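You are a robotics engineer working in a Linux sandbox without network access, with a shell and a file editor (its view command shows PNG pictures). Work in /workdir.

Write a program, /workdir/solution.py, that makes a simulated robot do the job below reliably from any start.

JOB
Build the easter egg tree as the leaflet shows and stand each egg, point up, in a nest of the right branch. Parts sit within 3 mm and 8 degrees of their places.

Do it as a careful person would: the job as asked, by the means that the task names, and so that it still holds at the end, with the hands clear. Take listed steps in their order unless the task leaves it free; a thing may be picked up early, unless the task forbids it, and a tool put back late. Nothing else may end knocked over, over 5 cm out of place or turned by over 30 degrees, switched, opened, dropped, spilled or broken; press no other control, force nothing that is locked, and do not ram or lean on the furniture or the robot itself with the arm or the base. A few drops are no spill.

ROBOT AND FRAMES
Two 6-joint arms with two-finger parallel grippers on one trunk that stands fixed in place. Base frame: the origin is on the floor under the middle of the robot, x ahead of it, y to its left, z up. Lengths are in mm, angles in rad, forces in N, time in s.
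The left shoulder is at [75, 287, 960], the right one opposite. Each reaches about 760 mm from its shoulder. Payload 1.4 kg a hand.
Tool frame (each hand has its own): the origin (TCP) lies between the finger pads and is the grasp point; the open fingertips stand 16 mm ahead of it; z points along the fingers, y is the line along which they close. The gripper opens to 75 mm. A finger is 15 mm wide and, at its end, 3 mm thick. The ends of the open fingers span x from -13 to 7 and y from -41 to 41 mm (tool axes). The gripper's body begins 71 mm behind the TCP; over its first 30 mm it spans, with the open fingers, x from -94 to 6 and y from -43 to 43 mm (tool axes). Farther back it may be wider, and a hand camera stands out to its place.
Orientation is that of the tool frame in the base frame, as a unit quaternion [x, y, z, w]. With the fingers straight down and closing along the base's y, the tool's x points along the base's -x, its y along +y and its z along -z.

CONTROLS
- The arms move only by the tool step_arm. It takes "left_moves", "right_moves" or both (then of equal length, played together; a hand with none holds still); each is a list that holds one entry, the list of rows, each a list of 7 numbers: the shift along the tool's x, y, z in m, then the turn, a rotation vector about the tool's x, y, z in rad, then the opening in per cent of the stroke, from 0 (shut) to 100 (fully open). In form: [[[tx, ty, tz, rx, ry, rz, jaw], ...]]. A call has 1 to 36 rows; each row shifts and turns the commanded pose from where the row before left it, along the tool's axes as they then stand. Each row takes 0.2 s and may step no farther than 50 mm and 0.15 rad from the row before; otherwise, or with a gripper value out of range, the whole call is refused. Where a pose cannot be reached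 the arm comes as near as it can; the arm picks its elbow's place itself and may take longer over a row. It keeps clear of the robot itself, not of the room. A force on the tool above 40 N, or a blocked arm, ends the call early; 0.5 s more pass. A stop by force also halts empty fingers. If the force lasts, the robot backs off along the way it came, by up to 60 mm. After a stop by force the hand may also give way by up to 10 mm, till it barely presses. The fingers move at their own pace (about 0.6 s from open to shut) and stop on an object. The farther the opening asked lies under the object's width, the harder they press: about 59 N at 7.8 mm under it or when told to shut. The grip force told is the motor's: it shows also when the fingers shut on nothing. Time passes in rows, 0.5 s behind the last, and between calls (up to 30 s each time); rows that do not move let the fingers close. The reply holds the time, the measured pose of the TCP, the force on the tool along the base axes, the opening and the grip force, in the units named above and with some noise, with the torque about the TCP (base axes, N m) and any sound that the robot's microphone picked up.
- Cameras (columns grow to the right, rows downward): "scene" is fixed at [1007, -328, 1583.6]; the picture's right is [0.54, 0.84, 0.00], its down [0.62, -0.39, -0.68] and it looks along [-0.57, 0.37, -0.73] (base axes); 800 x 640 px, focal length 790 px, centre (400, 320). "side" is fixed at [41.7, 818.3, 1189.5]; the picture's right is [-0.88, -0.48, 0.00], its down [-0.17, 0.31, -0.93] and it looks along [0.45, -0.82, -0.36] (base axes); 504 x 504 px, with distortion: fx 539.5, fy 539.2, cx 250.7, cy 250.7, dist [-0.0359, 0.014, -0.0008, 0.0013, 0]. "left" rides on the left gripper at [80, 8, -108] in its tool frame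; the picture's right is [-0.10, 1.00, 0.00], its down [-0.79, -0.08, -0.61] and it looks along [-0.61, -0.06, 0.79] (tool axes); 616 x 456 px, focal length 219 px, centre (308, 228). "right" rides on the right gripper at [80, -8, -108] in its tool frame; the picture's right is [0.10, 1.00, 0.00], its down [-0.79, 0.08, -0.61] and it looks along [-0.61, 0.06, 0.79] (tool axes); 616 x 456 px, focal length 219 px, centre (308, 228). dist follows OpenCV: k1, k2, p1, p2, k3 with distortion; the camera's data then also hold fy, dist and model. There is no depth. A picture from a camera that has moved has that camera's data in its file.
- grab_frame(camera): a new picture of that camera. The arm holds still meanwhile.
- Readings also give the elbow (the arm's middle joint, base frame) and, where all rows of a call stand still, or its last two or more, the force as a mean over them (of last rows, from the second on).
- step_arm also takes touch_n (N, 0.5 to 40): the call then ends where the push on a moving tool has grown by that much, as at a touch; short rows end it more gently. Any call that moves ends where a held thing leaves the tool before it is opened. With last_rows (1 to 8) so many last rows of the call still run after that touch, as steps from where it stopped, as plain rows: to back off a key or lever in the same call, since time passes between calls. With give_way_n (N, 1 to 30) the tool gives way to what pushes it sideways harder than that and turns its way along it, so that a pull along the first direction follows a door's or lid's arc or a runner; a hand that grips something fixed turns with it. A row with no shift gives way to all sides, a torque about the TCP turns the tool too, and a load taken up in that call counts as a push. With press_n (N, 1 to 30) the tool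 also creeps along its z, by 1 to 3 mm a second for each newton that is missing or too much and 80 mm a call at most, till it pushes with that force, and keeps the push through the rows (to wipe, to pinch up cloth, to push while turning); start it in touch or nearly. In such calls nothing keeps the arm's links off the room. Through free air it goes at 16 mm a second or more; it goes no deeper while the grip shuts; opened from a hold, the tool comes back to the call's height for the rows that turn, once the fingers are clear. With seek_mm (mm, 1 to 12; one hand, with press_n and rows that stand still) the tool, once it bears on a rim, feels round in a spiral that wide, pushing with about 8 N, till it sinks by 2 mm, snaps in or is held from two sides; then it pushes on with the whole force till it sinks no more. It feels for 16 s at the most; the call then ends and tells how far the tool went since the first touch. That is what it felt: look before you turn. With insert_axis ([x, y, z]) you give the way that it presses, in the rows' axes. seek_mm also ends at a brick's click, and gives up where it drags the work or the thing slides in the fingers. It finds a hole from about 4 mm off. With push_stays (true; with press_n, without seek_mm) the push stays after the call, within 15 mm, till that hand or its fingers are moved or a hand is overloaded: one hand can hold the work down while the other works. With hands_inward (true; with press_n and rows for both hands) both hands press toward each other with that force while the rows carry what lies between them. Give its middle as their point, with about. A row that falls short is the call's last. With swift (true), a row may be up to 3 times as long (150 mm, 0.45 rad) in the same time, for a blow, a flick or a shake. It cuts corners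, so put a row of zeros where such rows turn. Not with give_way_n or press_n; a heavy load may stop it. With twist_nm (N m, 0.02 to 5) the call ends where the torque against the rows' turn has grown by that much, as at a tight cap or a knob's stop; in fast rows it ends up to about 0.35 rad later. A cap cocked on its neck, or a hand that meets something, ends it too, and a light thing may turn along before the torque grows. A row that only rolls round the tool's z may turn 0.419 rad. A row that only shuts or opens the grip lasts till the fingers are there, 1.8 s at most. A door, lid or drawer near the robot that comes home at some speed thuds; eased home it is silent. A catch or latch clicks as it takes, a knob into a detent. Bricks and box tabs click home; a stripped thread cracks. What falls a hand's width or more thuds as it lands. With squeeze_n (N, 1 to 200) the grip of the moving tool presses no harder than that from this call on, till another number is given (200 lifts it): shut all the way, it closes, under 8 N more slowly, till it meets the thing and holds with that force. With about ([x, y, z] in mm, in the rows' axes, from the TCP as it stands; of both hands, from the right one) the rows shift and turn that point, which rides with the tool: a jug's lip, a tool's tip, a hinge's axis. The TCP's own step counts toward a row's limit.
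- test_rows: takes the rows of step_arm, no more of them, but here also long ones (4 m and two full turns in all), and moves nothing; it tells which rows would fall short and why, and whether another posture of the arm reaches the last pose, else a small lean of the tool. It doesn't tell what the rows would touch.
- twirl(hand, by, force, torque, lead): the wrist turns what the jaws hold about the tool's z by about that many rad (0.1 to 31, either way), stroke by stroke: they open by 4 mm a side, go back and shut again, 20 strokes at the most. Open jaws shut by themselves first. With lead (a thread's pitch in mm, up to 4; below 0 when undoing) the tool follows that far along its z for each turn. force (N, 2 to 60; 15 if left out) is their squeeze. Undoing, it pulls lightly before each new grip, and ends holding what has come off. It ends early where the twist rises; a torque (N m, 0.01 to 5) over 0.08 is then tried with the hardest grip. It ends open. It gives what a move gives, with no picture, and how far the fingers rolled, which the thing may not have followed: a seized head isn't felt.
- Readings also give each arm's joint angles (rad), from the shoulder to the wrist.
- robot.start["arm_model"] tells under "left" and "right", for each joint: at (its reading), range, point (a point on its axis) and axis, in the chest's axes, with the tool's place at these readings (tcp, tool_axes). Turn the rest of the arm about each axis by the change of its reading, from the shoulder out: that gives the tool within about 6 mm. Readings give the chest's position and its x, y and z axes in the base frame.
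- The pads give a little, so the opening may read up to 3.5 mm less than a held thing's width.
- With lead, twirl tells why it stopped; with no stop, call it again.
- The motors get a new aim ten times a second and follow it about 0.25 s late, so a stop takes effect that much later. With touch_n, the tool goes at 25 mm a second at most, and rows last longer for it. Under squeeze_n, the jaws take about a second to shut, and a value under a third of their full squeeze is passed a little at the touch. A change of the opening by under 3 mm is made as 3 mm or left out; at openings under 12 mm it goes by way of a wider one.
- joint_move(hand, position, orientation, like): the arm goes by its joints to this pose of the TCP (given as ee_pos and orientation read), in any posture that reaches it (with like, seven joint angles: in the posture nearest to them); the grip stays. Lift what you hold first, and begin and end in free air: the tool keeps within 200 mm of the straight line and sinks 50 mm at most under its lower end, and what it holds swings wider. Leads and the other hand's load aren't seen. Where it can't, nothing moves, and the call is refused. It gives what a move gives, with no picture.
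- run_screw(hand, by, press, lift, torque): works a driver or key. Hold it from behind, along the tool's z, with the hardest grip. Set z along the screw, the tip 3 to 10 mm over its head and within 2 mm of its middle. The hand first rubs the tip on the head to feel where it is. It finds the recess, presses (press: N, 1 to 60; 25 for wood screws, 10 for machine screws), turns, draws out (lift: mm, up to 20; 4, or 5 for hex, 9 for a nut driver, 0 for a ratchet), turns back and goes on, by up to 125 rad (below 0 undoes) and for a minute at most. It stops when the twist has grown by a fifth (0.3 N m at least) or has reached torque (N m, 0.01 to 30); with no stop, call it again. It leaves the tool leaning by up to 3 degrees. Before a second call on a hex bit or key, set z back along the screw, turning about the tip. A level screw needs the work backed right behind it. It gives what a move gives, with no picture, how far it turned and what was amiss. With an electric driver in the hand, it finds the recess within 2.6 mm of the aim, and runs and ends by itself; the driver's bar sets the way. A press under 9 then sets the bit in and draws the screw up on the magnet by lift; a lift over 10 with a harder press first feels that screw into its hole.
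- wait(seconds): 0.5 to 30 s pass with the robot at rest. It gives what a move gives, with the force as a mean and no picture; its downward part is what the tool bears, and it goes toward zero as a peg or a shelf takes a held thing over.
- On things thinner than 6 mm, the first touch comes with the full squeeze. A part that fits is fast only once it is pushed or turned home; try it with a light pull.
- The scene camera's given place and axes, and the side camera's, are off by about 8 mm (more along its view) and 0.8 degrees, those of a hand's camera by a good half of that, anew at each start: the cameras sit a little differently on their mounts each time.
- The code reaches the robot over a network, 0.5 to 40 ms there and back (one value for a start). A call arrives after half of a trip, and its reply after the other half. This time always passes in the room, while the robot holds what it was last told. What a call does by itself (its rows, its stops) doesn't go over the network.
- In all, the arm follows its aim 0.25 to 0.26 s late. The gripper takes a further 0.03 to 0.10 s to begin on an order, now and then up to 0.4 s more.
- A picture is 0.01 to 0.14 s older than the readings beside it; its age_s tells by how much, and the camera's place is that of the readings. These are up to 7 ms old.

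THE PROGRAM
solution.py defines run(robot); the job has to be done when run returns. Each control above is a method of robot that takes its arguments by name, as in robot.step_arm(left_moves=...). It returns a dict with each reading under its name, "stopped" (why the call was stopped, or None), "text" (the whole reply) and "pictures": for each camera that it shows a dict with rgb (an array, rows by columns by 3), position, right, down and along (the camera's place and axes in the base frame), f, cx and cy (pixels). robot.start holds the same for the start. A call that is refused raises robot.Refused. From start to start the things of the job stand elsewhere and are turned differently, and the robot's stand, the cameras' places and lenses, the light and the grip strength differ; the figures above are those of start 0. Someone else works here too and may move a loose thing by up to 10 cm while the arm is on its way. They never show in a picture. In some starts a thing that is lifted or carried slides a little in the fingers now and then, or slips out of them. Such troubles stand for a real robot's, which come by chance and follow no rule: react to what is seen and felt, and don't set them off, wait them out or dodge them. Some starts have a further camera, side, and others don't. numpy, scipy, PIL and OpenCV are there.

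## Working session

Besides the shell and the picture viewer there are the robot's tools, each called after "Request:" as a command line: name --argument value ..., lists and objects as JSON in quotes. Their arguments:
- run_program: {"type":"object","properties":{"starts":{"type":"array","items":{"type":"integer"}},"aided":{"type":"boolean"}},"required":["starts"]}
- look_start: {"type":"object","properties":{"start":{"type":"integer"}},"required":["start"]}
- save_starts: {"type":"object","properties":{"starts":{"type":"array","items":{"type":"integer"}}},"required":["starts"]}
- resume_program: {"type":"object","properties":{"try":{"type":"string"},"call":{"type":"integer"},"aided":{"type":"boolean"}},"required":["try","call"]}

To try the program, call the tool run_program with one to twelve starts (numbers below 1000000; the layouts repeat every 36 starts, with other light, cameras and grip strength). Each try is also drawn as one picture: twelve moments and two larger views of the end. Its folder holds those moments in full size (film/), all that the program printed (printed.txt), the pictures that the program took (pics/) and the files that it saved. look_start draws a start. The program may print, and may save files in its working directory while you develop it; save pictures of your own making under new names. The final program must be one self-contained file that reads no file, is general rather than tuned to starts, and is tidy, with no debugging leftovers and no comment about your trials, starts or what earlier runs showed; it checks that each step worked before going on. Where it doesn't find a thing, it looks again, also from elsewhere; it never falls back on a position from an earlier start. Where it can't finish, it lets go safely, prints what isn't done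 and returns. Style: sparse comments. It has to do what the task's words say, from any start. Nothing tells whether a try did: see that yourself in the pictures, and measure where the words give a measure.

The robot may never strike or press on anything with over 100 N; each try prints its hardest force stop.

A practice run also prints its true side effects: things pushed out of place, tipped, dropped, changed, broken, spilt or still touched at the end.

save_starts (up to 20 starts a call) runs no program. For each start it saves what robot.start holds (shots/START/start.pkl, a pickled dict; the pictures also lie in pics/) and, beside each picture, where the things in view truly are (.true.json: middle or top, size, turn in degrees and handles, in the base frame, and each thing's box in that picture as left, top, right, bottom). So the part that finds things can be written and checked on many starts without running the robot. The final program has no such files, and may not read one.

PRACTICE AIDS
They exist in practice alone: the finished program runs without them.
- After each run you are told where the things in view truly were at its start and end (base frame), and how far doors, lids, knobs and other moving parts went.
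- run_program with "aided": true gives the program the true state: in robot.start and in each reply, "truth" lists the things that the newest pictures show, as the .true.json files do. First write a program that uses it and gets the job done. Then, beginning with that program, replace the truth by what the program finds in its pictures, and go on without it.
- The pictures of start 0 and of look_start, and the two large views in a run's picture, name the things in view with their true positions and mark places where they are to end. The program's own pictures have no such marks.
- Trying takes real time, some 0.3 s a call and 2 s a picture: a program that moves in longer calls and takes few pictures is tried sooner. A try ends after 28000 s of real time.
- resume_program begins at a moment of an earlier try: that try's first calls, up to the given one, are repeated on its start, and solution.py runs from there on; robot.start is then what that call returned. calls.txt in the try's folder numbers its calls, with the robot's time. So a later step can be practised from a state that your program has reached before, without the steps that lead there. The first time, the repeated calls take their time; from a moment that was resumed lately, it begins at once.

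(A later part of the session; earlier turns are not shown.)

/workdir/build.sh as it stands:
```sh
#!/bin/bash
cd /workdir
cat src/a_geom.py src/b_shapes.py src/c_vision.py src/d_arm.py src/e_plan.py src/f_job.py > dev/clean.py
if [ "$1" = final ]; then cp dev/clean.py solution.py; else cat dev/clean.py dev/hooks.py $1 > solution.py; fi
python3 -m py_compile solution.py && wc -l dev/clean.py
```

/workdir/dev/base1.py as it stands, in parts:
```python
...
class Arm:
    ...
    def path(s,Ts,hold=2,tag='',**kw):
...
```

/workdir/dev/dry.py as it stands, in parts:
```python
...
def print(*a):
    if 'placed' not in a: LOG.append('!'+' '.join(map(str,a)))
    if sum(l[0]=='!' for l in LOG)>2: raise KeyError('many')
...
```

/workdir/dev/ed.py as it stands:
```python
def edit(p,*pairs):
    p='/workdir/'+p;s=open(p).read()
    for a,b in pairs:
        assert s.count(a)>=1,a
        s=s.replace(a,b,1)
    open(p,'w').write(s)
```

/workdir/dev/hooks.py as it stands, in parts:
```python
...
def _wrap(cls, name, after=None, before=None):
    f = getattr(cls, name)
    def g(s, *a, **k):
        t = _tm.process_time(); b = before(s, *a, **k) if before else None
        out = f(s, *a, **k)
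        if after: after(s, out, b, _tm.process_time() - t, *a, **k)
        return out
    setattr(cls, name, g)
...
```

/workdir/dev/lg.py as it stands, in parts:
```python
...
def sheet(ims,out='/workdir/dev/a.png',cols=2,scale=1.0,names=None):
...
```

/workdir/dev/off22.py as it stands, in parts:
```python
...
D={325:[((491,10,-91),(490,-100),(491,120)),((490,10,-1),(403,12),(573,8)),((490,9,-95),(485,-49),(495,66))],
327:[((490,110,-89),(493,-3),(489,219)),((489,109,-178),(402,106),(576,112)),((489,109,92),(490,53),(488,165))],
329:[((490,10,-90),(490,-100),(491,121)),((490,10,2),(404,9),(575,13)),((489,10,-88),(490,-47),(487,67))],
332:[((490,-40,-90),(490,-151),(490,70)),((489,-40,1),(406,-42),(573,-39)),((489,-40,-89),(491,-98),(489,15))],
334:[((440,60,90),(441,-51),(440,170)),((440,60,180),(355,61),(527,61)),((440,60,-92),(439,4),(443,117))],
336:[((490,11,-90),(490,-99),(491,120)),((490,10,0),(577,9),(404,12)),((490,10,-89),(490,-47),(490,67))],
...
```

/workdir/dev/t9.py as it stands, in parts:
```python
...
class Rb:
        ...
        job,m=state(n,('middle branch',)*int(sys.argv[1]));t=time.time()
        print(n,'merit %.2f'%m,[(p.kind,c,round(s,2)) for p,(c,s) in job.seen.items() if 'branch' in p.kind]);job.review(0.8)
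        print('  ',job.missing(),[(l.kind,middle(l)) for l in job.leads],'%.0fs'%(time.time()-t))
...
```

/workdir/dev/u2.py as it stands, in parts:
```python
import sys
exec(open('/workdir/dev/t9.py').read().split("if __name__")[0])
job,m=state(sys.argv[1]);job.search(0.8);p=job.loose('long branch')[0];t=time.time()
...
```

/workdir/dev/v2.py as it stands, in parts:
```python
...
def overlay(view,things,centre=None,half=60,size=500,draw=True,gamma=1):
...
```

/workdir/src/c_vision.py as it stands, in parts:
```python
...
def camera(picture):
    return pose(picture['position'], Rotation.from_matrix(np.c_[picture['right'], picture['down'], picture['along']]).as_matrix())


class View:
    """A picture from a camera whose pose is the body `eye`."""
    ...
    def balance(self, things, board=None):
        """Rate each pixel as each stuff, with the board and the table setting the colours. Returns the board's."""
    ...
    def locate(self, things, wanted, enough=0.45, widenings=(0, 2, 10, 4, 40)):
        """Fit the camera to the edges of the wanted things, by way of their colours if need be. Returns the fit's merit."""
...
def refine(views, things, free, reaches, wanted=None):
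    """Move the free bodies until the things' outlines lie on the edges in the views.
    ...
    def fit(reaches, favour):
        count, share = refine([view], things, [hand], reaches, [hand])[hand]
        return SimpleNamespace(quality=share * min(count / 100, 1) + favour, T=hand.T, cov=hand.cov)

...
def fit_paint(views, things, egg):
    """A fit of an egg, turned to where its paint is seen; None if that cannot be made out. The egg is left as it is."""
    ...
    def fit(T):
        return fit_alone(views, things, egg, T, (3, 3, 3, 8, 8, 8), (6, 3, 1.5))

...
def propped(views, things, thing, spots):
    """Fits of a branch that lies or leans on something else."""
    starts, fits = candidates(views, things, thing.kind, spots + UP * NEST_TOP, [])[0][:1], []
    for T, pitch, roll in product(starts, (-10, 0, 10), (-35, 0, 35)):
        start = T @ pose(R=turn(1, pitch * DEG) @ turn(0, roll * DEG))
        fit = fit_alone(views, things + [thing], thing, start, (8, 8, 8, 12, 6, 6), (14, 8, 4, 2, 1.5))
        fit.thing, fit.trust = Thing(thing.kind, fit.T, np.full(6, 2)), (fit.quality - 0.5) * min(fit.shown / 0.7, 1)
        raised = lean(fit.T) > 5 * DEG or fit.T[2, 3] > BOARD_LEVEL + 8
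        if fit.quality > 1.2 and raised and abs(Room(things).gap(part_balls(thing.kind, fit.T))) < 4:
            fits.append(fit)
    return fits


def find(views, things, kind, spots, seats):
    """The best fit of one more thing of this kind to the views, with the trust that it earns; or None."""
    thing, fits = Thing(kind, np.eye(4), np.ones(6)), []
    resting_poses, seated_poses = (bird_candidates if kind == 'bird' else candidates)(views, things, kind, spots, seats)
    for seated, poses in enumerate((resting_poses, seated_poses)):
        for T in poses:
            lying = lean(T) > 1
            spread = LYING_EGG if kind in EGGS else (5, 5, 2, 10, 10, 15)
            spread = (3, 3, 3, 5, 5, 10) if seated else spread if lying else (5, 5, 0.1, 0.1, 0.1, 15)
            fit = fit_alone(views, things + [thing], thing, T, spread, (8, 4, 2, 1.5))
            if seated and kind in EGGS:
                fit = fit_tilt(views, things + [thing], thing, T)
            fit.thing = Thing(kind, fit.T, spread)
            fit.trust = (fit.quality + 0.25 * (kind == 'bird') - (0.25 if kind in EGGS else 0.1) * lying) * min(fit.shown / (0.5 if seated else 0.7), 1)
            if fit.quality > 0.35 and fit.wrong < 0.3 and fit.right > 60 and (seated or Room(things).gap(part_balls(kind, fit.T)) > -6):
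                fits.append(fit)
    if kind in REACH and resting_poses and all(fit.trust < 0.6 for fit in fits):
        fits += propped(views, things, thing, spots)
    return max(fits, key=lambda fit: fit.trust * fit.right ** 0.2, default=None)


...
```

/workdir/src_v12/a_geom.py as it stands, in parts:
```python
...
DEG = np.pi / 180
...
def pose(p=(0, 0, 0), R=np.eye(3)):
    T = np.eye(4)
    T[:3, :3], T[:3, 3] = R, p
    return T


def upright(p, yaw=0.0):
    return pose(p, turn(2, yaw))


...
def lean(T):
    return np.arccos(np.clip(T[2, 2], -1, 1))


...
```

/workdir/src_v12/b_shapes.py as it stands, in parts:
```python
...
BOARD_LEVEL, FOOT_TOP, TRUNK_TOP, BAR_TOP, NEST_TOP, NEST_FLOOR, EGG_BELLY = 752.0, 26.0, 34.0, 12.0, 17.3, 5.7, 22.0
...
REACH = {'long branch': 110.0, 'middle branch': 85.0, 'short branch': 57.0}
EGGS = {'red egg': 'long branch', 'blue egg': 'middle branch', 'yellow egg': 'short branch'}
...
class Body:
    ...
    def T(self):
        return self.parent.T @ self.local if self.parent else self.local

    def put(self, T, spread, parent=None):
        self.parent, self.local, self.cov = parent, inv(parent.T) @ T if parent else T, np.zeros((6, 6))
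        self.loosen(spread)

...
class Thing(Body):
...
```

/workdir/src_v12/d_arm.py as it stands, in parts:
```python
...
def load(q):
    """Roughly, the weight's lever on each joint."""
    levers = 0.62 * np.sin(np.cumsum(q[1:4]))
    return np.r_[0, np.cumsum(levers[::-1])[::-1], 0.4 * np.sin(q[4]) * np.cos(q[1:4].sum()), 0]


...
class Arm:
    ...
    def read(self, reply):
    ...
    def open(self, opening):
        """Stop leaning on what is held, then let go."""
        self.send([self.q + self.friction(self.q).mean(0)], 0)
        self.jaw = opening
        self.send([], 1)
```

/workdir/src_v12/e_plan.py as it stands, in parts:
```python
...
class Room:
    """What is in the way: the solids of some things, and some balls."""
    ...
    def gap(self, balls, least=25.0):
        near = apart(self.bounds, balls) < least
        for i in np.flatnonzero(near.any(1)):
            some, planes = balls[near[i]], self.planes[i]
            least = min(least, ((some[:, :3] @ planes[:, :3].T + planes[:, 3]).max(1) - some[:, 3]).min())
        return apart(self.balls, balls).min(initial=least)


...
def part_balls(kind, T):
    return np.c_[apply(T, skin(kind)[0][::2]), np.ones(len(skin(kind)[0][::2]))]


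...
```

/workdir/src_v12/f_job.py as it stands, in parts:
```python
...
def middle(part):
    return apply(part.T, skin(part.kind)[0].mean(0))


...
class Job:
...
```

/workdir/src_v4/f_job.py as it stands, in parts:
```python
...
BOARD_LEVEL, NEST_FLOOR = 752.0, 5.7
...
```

```bash
cd /workdir && export OMP_NUM_THREADS=1; python3 - <<'E'
import sys; sys.path.insert(0,'dev')
from ed import edit
edit('src/c_vision.py',
('''    """Fits of a branch that lies or leans on something else."""''','''    """Fits of a branch that lies or leans on something else; they earn less trust where nothing is known to bear it."""'''),
('''        fit.thing, fit.trust = Thing(thing.kind, fit.T, np.full(6, 2)), (fit.quality - 0.5) * min(fit.shown / 0.7, 1)
        raised = lean(fit.T) > 5 * DEG or fit.T[2, 3] > BOARD_LEVEL + 8
        if fit.quality > 1.2 and raised and abs(Room(things).gap(part_balls(thing.kind, fit.T))) < 4:
''','''        fit.thing, gap = Thing(thing.kind, fit.T, np.full(6, 2)), Room(things).gap(part_balls(thing.kind, fit.T))
        fit.trust = (fit.quality - (0.45 if gap < 4 else 0.6)) * min(fit.shown / 0.7, 1)
        if fit.quality > 1.15 and gap > -4 and (lean(fit.T) > 5 * DEG or fit.T[2, 3] > BOARD_LEVEL + 8):
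'''),
("all(fit.trust < 0.6 for fit in fits)","all(fit.trust < 0.85 for fit in fits)"))
E
sed -i 's/job.review(0.8)/job.review(float(os.environ.get("TR",0.8)))/' dev/t9.py
(timeout 400 python3 dev/t9.py 0 146_left 151_left 156_left 158_left 154_right | grep -v -E "short branch \[|middle branch \["; timeout 300 python3 dev/t8.py 48 49 50 51 52) > /tmp/o1.txt 2>&1 &
TR=0.6 timeout 400 python3 dev/t9.py 1 146_left 151_left 156_left 158_left 154_right 2>&1 | grep -v "short branch \[" > /tmp/o2.txt; wait; cat /tmp/o1.txt; echo BOTH UNKNOWN; cat /tmp/o2.txt; grep -n "^def route" -A48 src/e_plan.py | cut -d- -f2-; sed -n 316,333p src/f_job.py
```

```text
146_left merit 0.53 [('middle branch', np.int64(227), np.float64(0.67)), ('short branch', np.int64(246), np.float64(0.91))]
   [] [] 2s
     long branch [547.7 177.7 768.9] lean 0.5 hd 93.2
151_left merit 0.50 [('middle branch', np.int64(312), np.float64(0.72)), ('short branch', np.int64(238), np.float64(0.92))]
   [] [] 2s
     long branch [547.7 177.7 768.9] lean 0.4 hd 93.1
156_left merit 0.48 [('middle branch', np.int64(310), np.float64(0.73)), ('short branch', np.int64(220), np.float64(0.85))]
   [] [] 2s
     long branch [547.6 178.2 769.1] lean 0.2 hd 92.9
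158_left merit 0.46 [('middle branch', np.int64(297), np.float64(0.62)), ('short branch', np.int64(273), np.float64(0.9))]
   ['long branch'] [('long branch', array([548.4, 177.5, 776.6]))] 2s
154_right merit 0.61 [('middle branch', np.int64(241), np.float64(0.66)), ('short branch', np.int64(216), np.float64(0.9))]
   [] [] 3s
     long branch [548.  178.1 768.7] lean 0.4 hd 93.1
48 ['long branch'] [('long branch', array([491.8,  82.1, 781.1]))] 7s
49 [] [] 2s
   [495.6  78.1 770.9] lean 20 plan 7.8 left rough False trunk piece [542.8  64.  811.8] 3s
50 ['long branch'] [] 0s
51 ['long branch'] [('long branch', array([491.1,  77.7, 781.5]))] 2s
52 ['long branch'] [('long branch', array([523.9,  59.5, 760. ]))] 3s
BOTH UNKNOWN
146_left merit 0.57 [('short branch', np.int64(245), np.float64(0.94))]
   ['long branch', 'middle branch'] [('long branch', array([555.2, 169.3, 760. ]))] 4s
151_left merit 0.53 [('short branch', np.int64(238), np.float64(0.92))]
   ['middle branch'] [('middle branch', array([540.8, 183.3, 759.9]))] 5s
     long branch [547.7 177.8 769. ] lean 0.5 hd 93.1
156_left merit 0.53 [('short branch', np.int64(220), np.float64(0.85))]
   ['middle branch'] [('middle branch', array([540.8, 178.5, 759.9]))] 6s
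     long branch [547.6 178.1 769. ] lean 0.1 hd 92.9
158_left merit 0.48 [('short branch', np.int64(275), np.float64(0.88))]
   ['long branch', 'middle branch'] [] 6s
154_right merit 0.62 [('short branch', np.int64(215), np.float64(0.92))]
   [] [] 8s
     long branch [548.  178.  768.8] lean 0.4 hd 93.1
     middle branch [540. 185. 752.] lean 0.0 hd 90.1
127:def route(arm, goal, room, hand, effort):
    """Joint angles, one a row, that take the arm to the goal well clear of the room but for both ends; or None."""
    rng, ends = np.random.default_rng(0), [(balls, room.gap(balls)) for balls in (arm.balls(q, hand) for q in (arm.q, goal))]
    front = np.flatnonzero(hand[:, 3] < 2)

    def free(q):
        balls = arm.balls(q, hand)
        margin = min([20] + [gap - 1 + 0.15 * max(np.linalg.norm((balls - end)[front], axis=1).max() - 35, 0) for end, gap in ends])
        return balls[0, 2] < CEILING and room.gap(balls, margin) >= margin

    def between(a, b, step):
        return np.linspace(a, b, int(np.linalg.norm(arm.balls(a, hand) - arm.balls(b, hand), axis=1).max() / step) + 2)[1:]

    def grow(tree, aim):
        """Lengthen the tree's nearest path toward the aim as far as it is free."""
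        path = min(tree, key=lambda path: np.linalg.norm((path[-1] - aim) * LEVERS))
        way = list(takewhile(free, between(path[-1], aim, 8)))
        if way:
            tree.append(path + way[-1:])
        return way and way[-1]

    trees, aim = ([[arm.q]], [[goal]]), goal
    for turn_no in range(effort):
        near, far = trees[turn_no % 2], trees[1 - turn_no % 2]
        reached = [] if aim is None else grow(near, aim)
        if len(reached) and np.array_equal(grow(far, reached), reached):
            break
        if rng.random() < 0.6:
            step = rng.normal(size=3) * rng.choice([10, 40]) + UP * rng.choice([20, 70])
            aim = arm.joints(shifted(arm.tool(far[rng.integers(len(far))][-1]), step))
        else:
            aim = np.clip(rng.dirichlet([1, 1, 1]) @ [arm.q, goal, arm.home] + rng.normal(size=6) * 0.3, LOWEST, HIGHEST)
    else:
        return None
    corners = trees[0][-1] + trees[1][-1][::-1]
    marks, q, rows = [q for a, b in zip(corners, corners[1:]) for q in between(a, b, 30)], arm.q, []
    while marks:
        k = next((k for k in range(len(marks) - 1, 0, -1) if all(map(free, between(q, marks[k], 8)[::-1]))), 0)
        spent = 0
        for q in between(q, marks[k], 4):
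            spent += 4 / np.clip(1.6 * room.gap(arm.balls(q, hand)), 8, 40)
            if spent >= 0.9:
                rows, spent = rows + [q], 0
        marks, rows = marks[k + 1:], rows + [q]
    return rows


def vantages(arm, target, worth):
    """Postures with the target in the camera's view, the best first: near, and with a line of sight of high worth."""
        """A free way to a posture; the other arm is parked if it bars it."""
        if goal is None:
            raise Mishap(f'the {arm.name} arm cannot reach')
        other, hand = arm.mate, self.load(arm)
        barred = apart(self.room(arm).balls, arm.balls(goal, hand)).min() < 15
        way = None if barred else route(arm, goal, self.room(arm), hand, 200)
        if way is None and other is self.steadier:
            way = route(arm, goal, self.room(arm), hand, 1000)
        if way is None and abs(other.q - other.park).max() > 0.1:
            self.relieve()
            aside = route(other, other.park, self.room(other), self.load(other), 1500)
            if aside:
                other.follow(aside)
        way = way or route(arm, goal, self.room(arm), hand, 1500)
        if way is None:
            raise Mishap(f'no free way for the {arm.name} arm')
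        return way
```

```bash
cd /workdir && export OMP_NUM_THREADS=1; cat > dev/stop_long.py <<'E'
def _stop(s, o, b, t, kind, site):
    if kind == 'long branch': raise TimeoutError('long branch placed')
_wrap(Job, 'fill', _stop)
E
./build.sh dev/stop_long.py
cat > dev/u3.py <<'E'
import sys
exec(open('/workdir/dev/t9.py').read().split("def pic")[0])
exec(open('/workdir/dev/off22.py').read().split("for s,B")[0])
for s,B in D.items():
    fs=sorted(glob.glob(f'/workdir/runs/022_start{s}/pics/*[t].png'))[-2:]
    job=Job(Rb());x,y=B[0][0][:2];job.board.local=upright((x-20,y,752));S=(.5,.5,.2,.2,.2,.5)
    job.parts=[Thing('foot',upright((x,y,752)),S)]+[Thing('trunk piece',upright((x,y,z)),S) for z in (778,824,870)]
    job.parts+=[Thing(k,upright((*b[0][:2],z),b[0][2]*DEG),S) for k,b,z in zip(REACH,B,(812,858,904))]+[Thing('bird',upright((*B[2][0][:2],916)),S)]
    eggs=[Thing(k,upright((*e,z+NEST_FLOOR)),(1,1,.5,.5,.5,1)) for k,b,z in zip(EGGS,B,(812,858,904)) for e in b[1:]];job.parts+=eggs
    for a in job.arms: a.eye.local=pose((0,900,2000));a.forearm.local=pose((0,900,2000))
    views=[]
    for f in fs:
        p=json.load(open(f[:-3]+'json'));p['rgb']=cv2.imread(f)[...,::-1].copy();arm=job.arms['right' in f]
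        if arm.eye in [v.eye for v in views]: continue
        arm.eye.put(camera(p),(10,10,10,3,3,3));v=View(p,arm.eye);v.raw=p['rgb'];tone=v.balance(job.things)
        m=v.locate(job.things,[job.board,job.apron]+job.parts);v.balance(job.things,tone)
        if m>0: views.append(v)
    refine(views,job.things,[v.eye for v in views]+job.parts,(7,4,2.5,1.5),job.parts)
    out=[]
    for e in eggs:
        f=fit_paint(views,job.things,e);out.append('%.0f'%(lean(f.T)/DEG) if f else '-')
    print(s,len(views),'views; egg lean by paint:',out,flush=True)
    if s==327: sheet([overlay(v,job.things,centre=middle(eggs[0]),half=55,size=500,draw=False) for v in views],out='/workdir/dev/b.png')
E
nohup python3 dev/u3.py > /tmp/u3.txt 2>&1 &
sleep 1
```

```text
2289 dev/clean.py
```

Request:
resume_program --try "022_start338" --call 124

```text
start 338: the program ran to its end; ended at 480 s after 109 calls; force stops 0; side effects: none; picture: runs/023_start338/film.png
truly, at the start (base frame, mm): trunk piece middle [417.0, -101.0, 783.0], turned -25.0 degrees; long branch middle [620.0, 185.0, 760.0], turned -90.0 degrees; red easter egg middle [620.0, -215.0, 779.0], turned -90.0 degrees; red easter egg middle [540.0, -215.0, 779.0], turned -90.0 degrees; trunk piece middle [440.0, -227.0, 783.0], turned -90.0 degrees; middle branch middle [540.0, 185.0, 760.0], turned -90.0 degrees; blue easter egg middle [620.0, -290.0, 779.0], turned -90.0 degrees; blue easter egg middle [540.0, -290.0, 779.0], turned -90.0 degrees; trunk piece middle [583.0, -130.0, 783.0], turned 161.0 degrees; short branch middle [460.0, 185.0, 760.0], turned -90.0 degrees; yellow easter egg middle [620.0, -365.0, 779.0], turned -90.0 degrees; yellow easter egg middle [540.0, -365.0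, 779.0], turned -90.0 degrees; wooden bird middle [440.0, -360.0, 782.0], turned -90.0 degrees; pale work board middle [520.0, -40.0, 750.0], turned -90.0 degrees; egg tree foot middle [540.0, -40.0, 773.0], turned -90.0 degrees
truly, at the end (base frame, mm): trunk piece middle [417.0, -101.0, 783.0], turned -25.0 degrees; long branch middle [539.0, -39.0, 820.0], turned -90.0 degrees; red easter egg middle [620.0, -215.0, 779.0], turned -90.0 degrees; red easter egg middle [540.0, -215.0, 779.0], turned -90.0 degrees; trunk piece middle [440.0, -227.0, 783.0], turned -90.0 degrees; middle branch middle [540.0, 185.0, 760.0], turned -90.0 degrees; blue easter egg middle [620.0, -290.0, 779.0], turned -90.0 degrees; blue easter egg middle [540.0, -290.0, 779.0], turned -90.0 degrees; trunk piece middle [540.0, -40.0, 809.0], turned 180.0 degrees; short branch middle [460.0, 185.0, 760.0], turned -90.0 degrees; yellow easter egg middle [620.0, -365.0, 779.0], turned -90.0 degrees; yellow easter egg middle [540.0, -365.0, 779.0], turned -90.0 degrees; wooden bird middle [440.0, -360.0, 782.0], turned -90.0 degrees; egg tree foot middle [540.0, -40.0, 773.0], turned -90.0 degrees; pale work board middle [520.0, -40.0, 750.0], turned -90.0 degrees; egg tree leaflet middle [871.0, 11.0, 873.0], turned -78.0 degrees
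truly, parts that move: shoe brush drawer slides from 0 (shut) to 192 (open) mm: 0 at the start, 0 to 0 on the way, 0 at the end
CRASH me() - t, *a, **k)
              ~~~~~^^^^^^^^^^^^^^^^^^^^^^^^^^^^^^^^^^^^^^^^^^^^
  File "solution.py", line 2406, in _stop
    if kind == 'long branch': raise TimeoutError('long branch placed')
                              ^^^^^^^^^^^^^^^^^^^^^^^^^^^^^^^^^^^^^^^^
TimeoutError: long branch placed
```

```bash
cd /workdir && export OMP_NUM_THREADS=1; ./build.sh final; cat /tmp/u3.txt; grep -E ">>|search|plan|PUT|FORGET|REPLY" runs/023_start338/log.txt | cut -c1-190 | head -50; diff dev/final_022.py solution.py
```

```text
2289 dev/clean.py
325 2 views; egg lean by paint: ['2', '-', '1', '-', '1', '0']
327 2 views; egg lean by paint: ['1', '1', '1', '-', '-', '0']
329 2 views; egg lean by paint: ['1', '2', '0', '-', '1', '1']
332 2 views; egg lean by paint: ['2', '1', '1', '-', '1', '1']
334 2 views; egg lean by paint: ['1', '1', '1', '-', '0', '1']
336 2 views; egg lean by paint: ['1', '2', '-', '0', '0', '-']
341 2 views; egg lean by paint: ['1', '1', '1', '-', '1', '0']
344 2 views; egg lean by paint: ['1', '0', '0', '-', '0', '0']
348 2 views; egg lean by paint: ['1', '0', '1', '-', '0', '-']
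350 2 views; egg lean by paint: ['1', '0', '1', '1', '1', '2']
356 2 views; egg lean by paint: ['1', '0', '0', '-', '0', '1']
[6 207s] search 68.0s missing ['long branch', 'middle branch', 'yellow egg', 'bird'] be [  16.6 -249.    -0. ] lean 0.0 hd 11.0; re [  16.7 -174.4   -0. ] lean 0.0 hd -8.3; sb [-61.7 225.   
[8 242s] search 4.8s missing ['long branch', 'middle branch', 'yellow egg', 'bird'] 
[10 254s] search 1.4s missing ['long branch', 'middle branch'] ye [  18.4 -325.3   -0. ] lean 0.0 hd 3.9; bi [ -81.4 -316.    -0. ] lean 0.0 hd 4.2
[12 259s] search 4.9s missing ['long branch', 'middle branch'] 
[14 271s] search 2.7s missing ['long branch', 'middle branch'] 
[16 281s] search 3.4s missing ['long branch', 'middle branch'] 
[17 281s] search 2.3s missing ['long branch', 'middle branch'] 
[19 292s] search 3.6s missing ['long branch', 'middle branch'] 
[21 299s] search 0.1s missing ['long branch', 'middle branch'] 
[23 303s] search 2.0s missing ['long branch', 'middle branch'] 
[25 310s] search 5.0s missing ['middle branch'] lb [ 27.4 218.1  17. ] lean 0.3 hd 92.8
[27 320s] search 1.4s missing ['middle branch'] 
[29 327s] search 0.1s missing ['middle branch'] 
[30 327s] search 0.2s missing ['middle branch'] 
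[32 332s] search 0.2s missing ['middle branch'] 
[34 337s] search 0.9s missing ['middle branch'] 
[36 345s] search 0.9s missing ['middle branch'] 
[38 350s] search 0.1s missing ['middle branch'] 
[40 355s] search 0.1s missing ['middle branch'] 
[41 355s] search 0.1s missing ['middle branch'] 
[43 361s] search 1.3s missing ['middle branch'] 
[45 367s] search 0.1s missing ['middle branch'] 
[47 374s] search 0.1s missing ['middle branch'] 
[49 377s] search 0.1s missing ['middle branch'] 
[50 377s] search 1.5s missing ['middle branch'] 
[52 383s] search 0.5s missing ['middle branch'] 
[54 388s] search 0.1s missing ['middle branch'] 
[56 391s] search 0.8s missing ['middle branch'] 
[58 396s] search 0.7s missing ['middle branch'] 
[59 396s] search 0.7s missing ['middle branch'] 
[61 407s] search 0.1s missing ['middle branch'] 
[63 411s] search 1.0s missing ['middle branch'] 
[63 411s] plan 0.2s long branch [545.5 176.  768.9] lean 0.2 hd 93.0 cost 2.5 left to trunk piece [538.8 -42.4 811.9] tilt -45 rough 0
[66 419s] search 0.6s missing ['middle branch'] 
[68 422s] search 0.1s missing ['middle branch'] 
[70 426s] search 0.1s missing ['middle branch'] 
[72 429s] search 0.1s missing ['middle branch'] 
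[74 431s] search 0.1s missing ['middle branch'] 
[82 446s] search 0.2s missing ['middle branch'] 
[109 480s] search 0.2s missing ['middle branch'] 
[109 480s] PUT long branch on trunk piece [-0.   0.9  0.1] lean 0.2 hd -0.3 holds True | tree leans [0.2]
852,859c852,860
< def propped(views, things, thing, T):
<     """Fits of a branch that looks like one at T but leans on something else."""
<     ray, spread, fits = views[0].eye.T[:3, 3] - T[:3, 3], (8, 8, 8, 12, 6, 6), []
<     for pitch, roll in product((-10, 0, 10), (-35, 0, 35)):
<         start = shifted(T, ray / ray[2] * 18) @ pose(R=turn(1, pitch * DEG) @ turn(0, roll * DEG))
<         fit = fit_alone(views, things + [thing], thing, start, spread, (14, 8, 4, 2, 1.5))
<         fit.thing, fit.trust = Thing(thing.kind, fit.T, np.full(6, 2)), (fit.quality - 0.5) * min(fit.shown / 0.7, 1)
<         if fit.quality > 1.2 and lean(fit.T) > 5 * DEG and abs(Room(things).gap(part_balls(thing.kind, fit.T))) < 4:
---
> def propped(views, things, thing, spots):
>     """Fits of a branch that lies or leans on something else; they earn less trust where nothing is known to bear it."""
>     starts, fits = candidates(views, things, thing.kind, spots + UP * NEST_TOP, [])[0][:1], []
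>     for T, pitch, roll in product(starts, (-10, 0, 10), (-35, 0, 35)):
>         start = T @ pose(R=turn(1, pitch * DEG) @ turn(0, roll * DEG))
>         fit = fit_alone(views, things + [thing], thing, start, (8, 8, 8, 12, 6, 6), (14, 8, 4, 2, 1.5))
>         fit.thing, gap = Thing(thing.kind, fit.T, np.full(6, 2)), Room(things).gap(part_balls(thing.kind, fit.T))
>         fit.trust = (fit.quality - (0.45 if gap < 4 else 0.6)) * min(fit.shown / 0.7, 1)
>         if fit.quality > 1.15 and gap > -4 and (lean(fit.T) > 5 * DEG or fit.T[2, 3] > BOARD_LEVEL + 8):
880,881c881,882
<     if kind in REACH and resting_poses and all(fit.trust < 0.6 for fit in fits):
<         fits += propped(views, things, thing, resting_poses[0])
---
>     if kind in REACH and resting_poses and all(fit.trust < 0.85 for fit in fits):
>         fits += propped(views, things, thing, spots)
```

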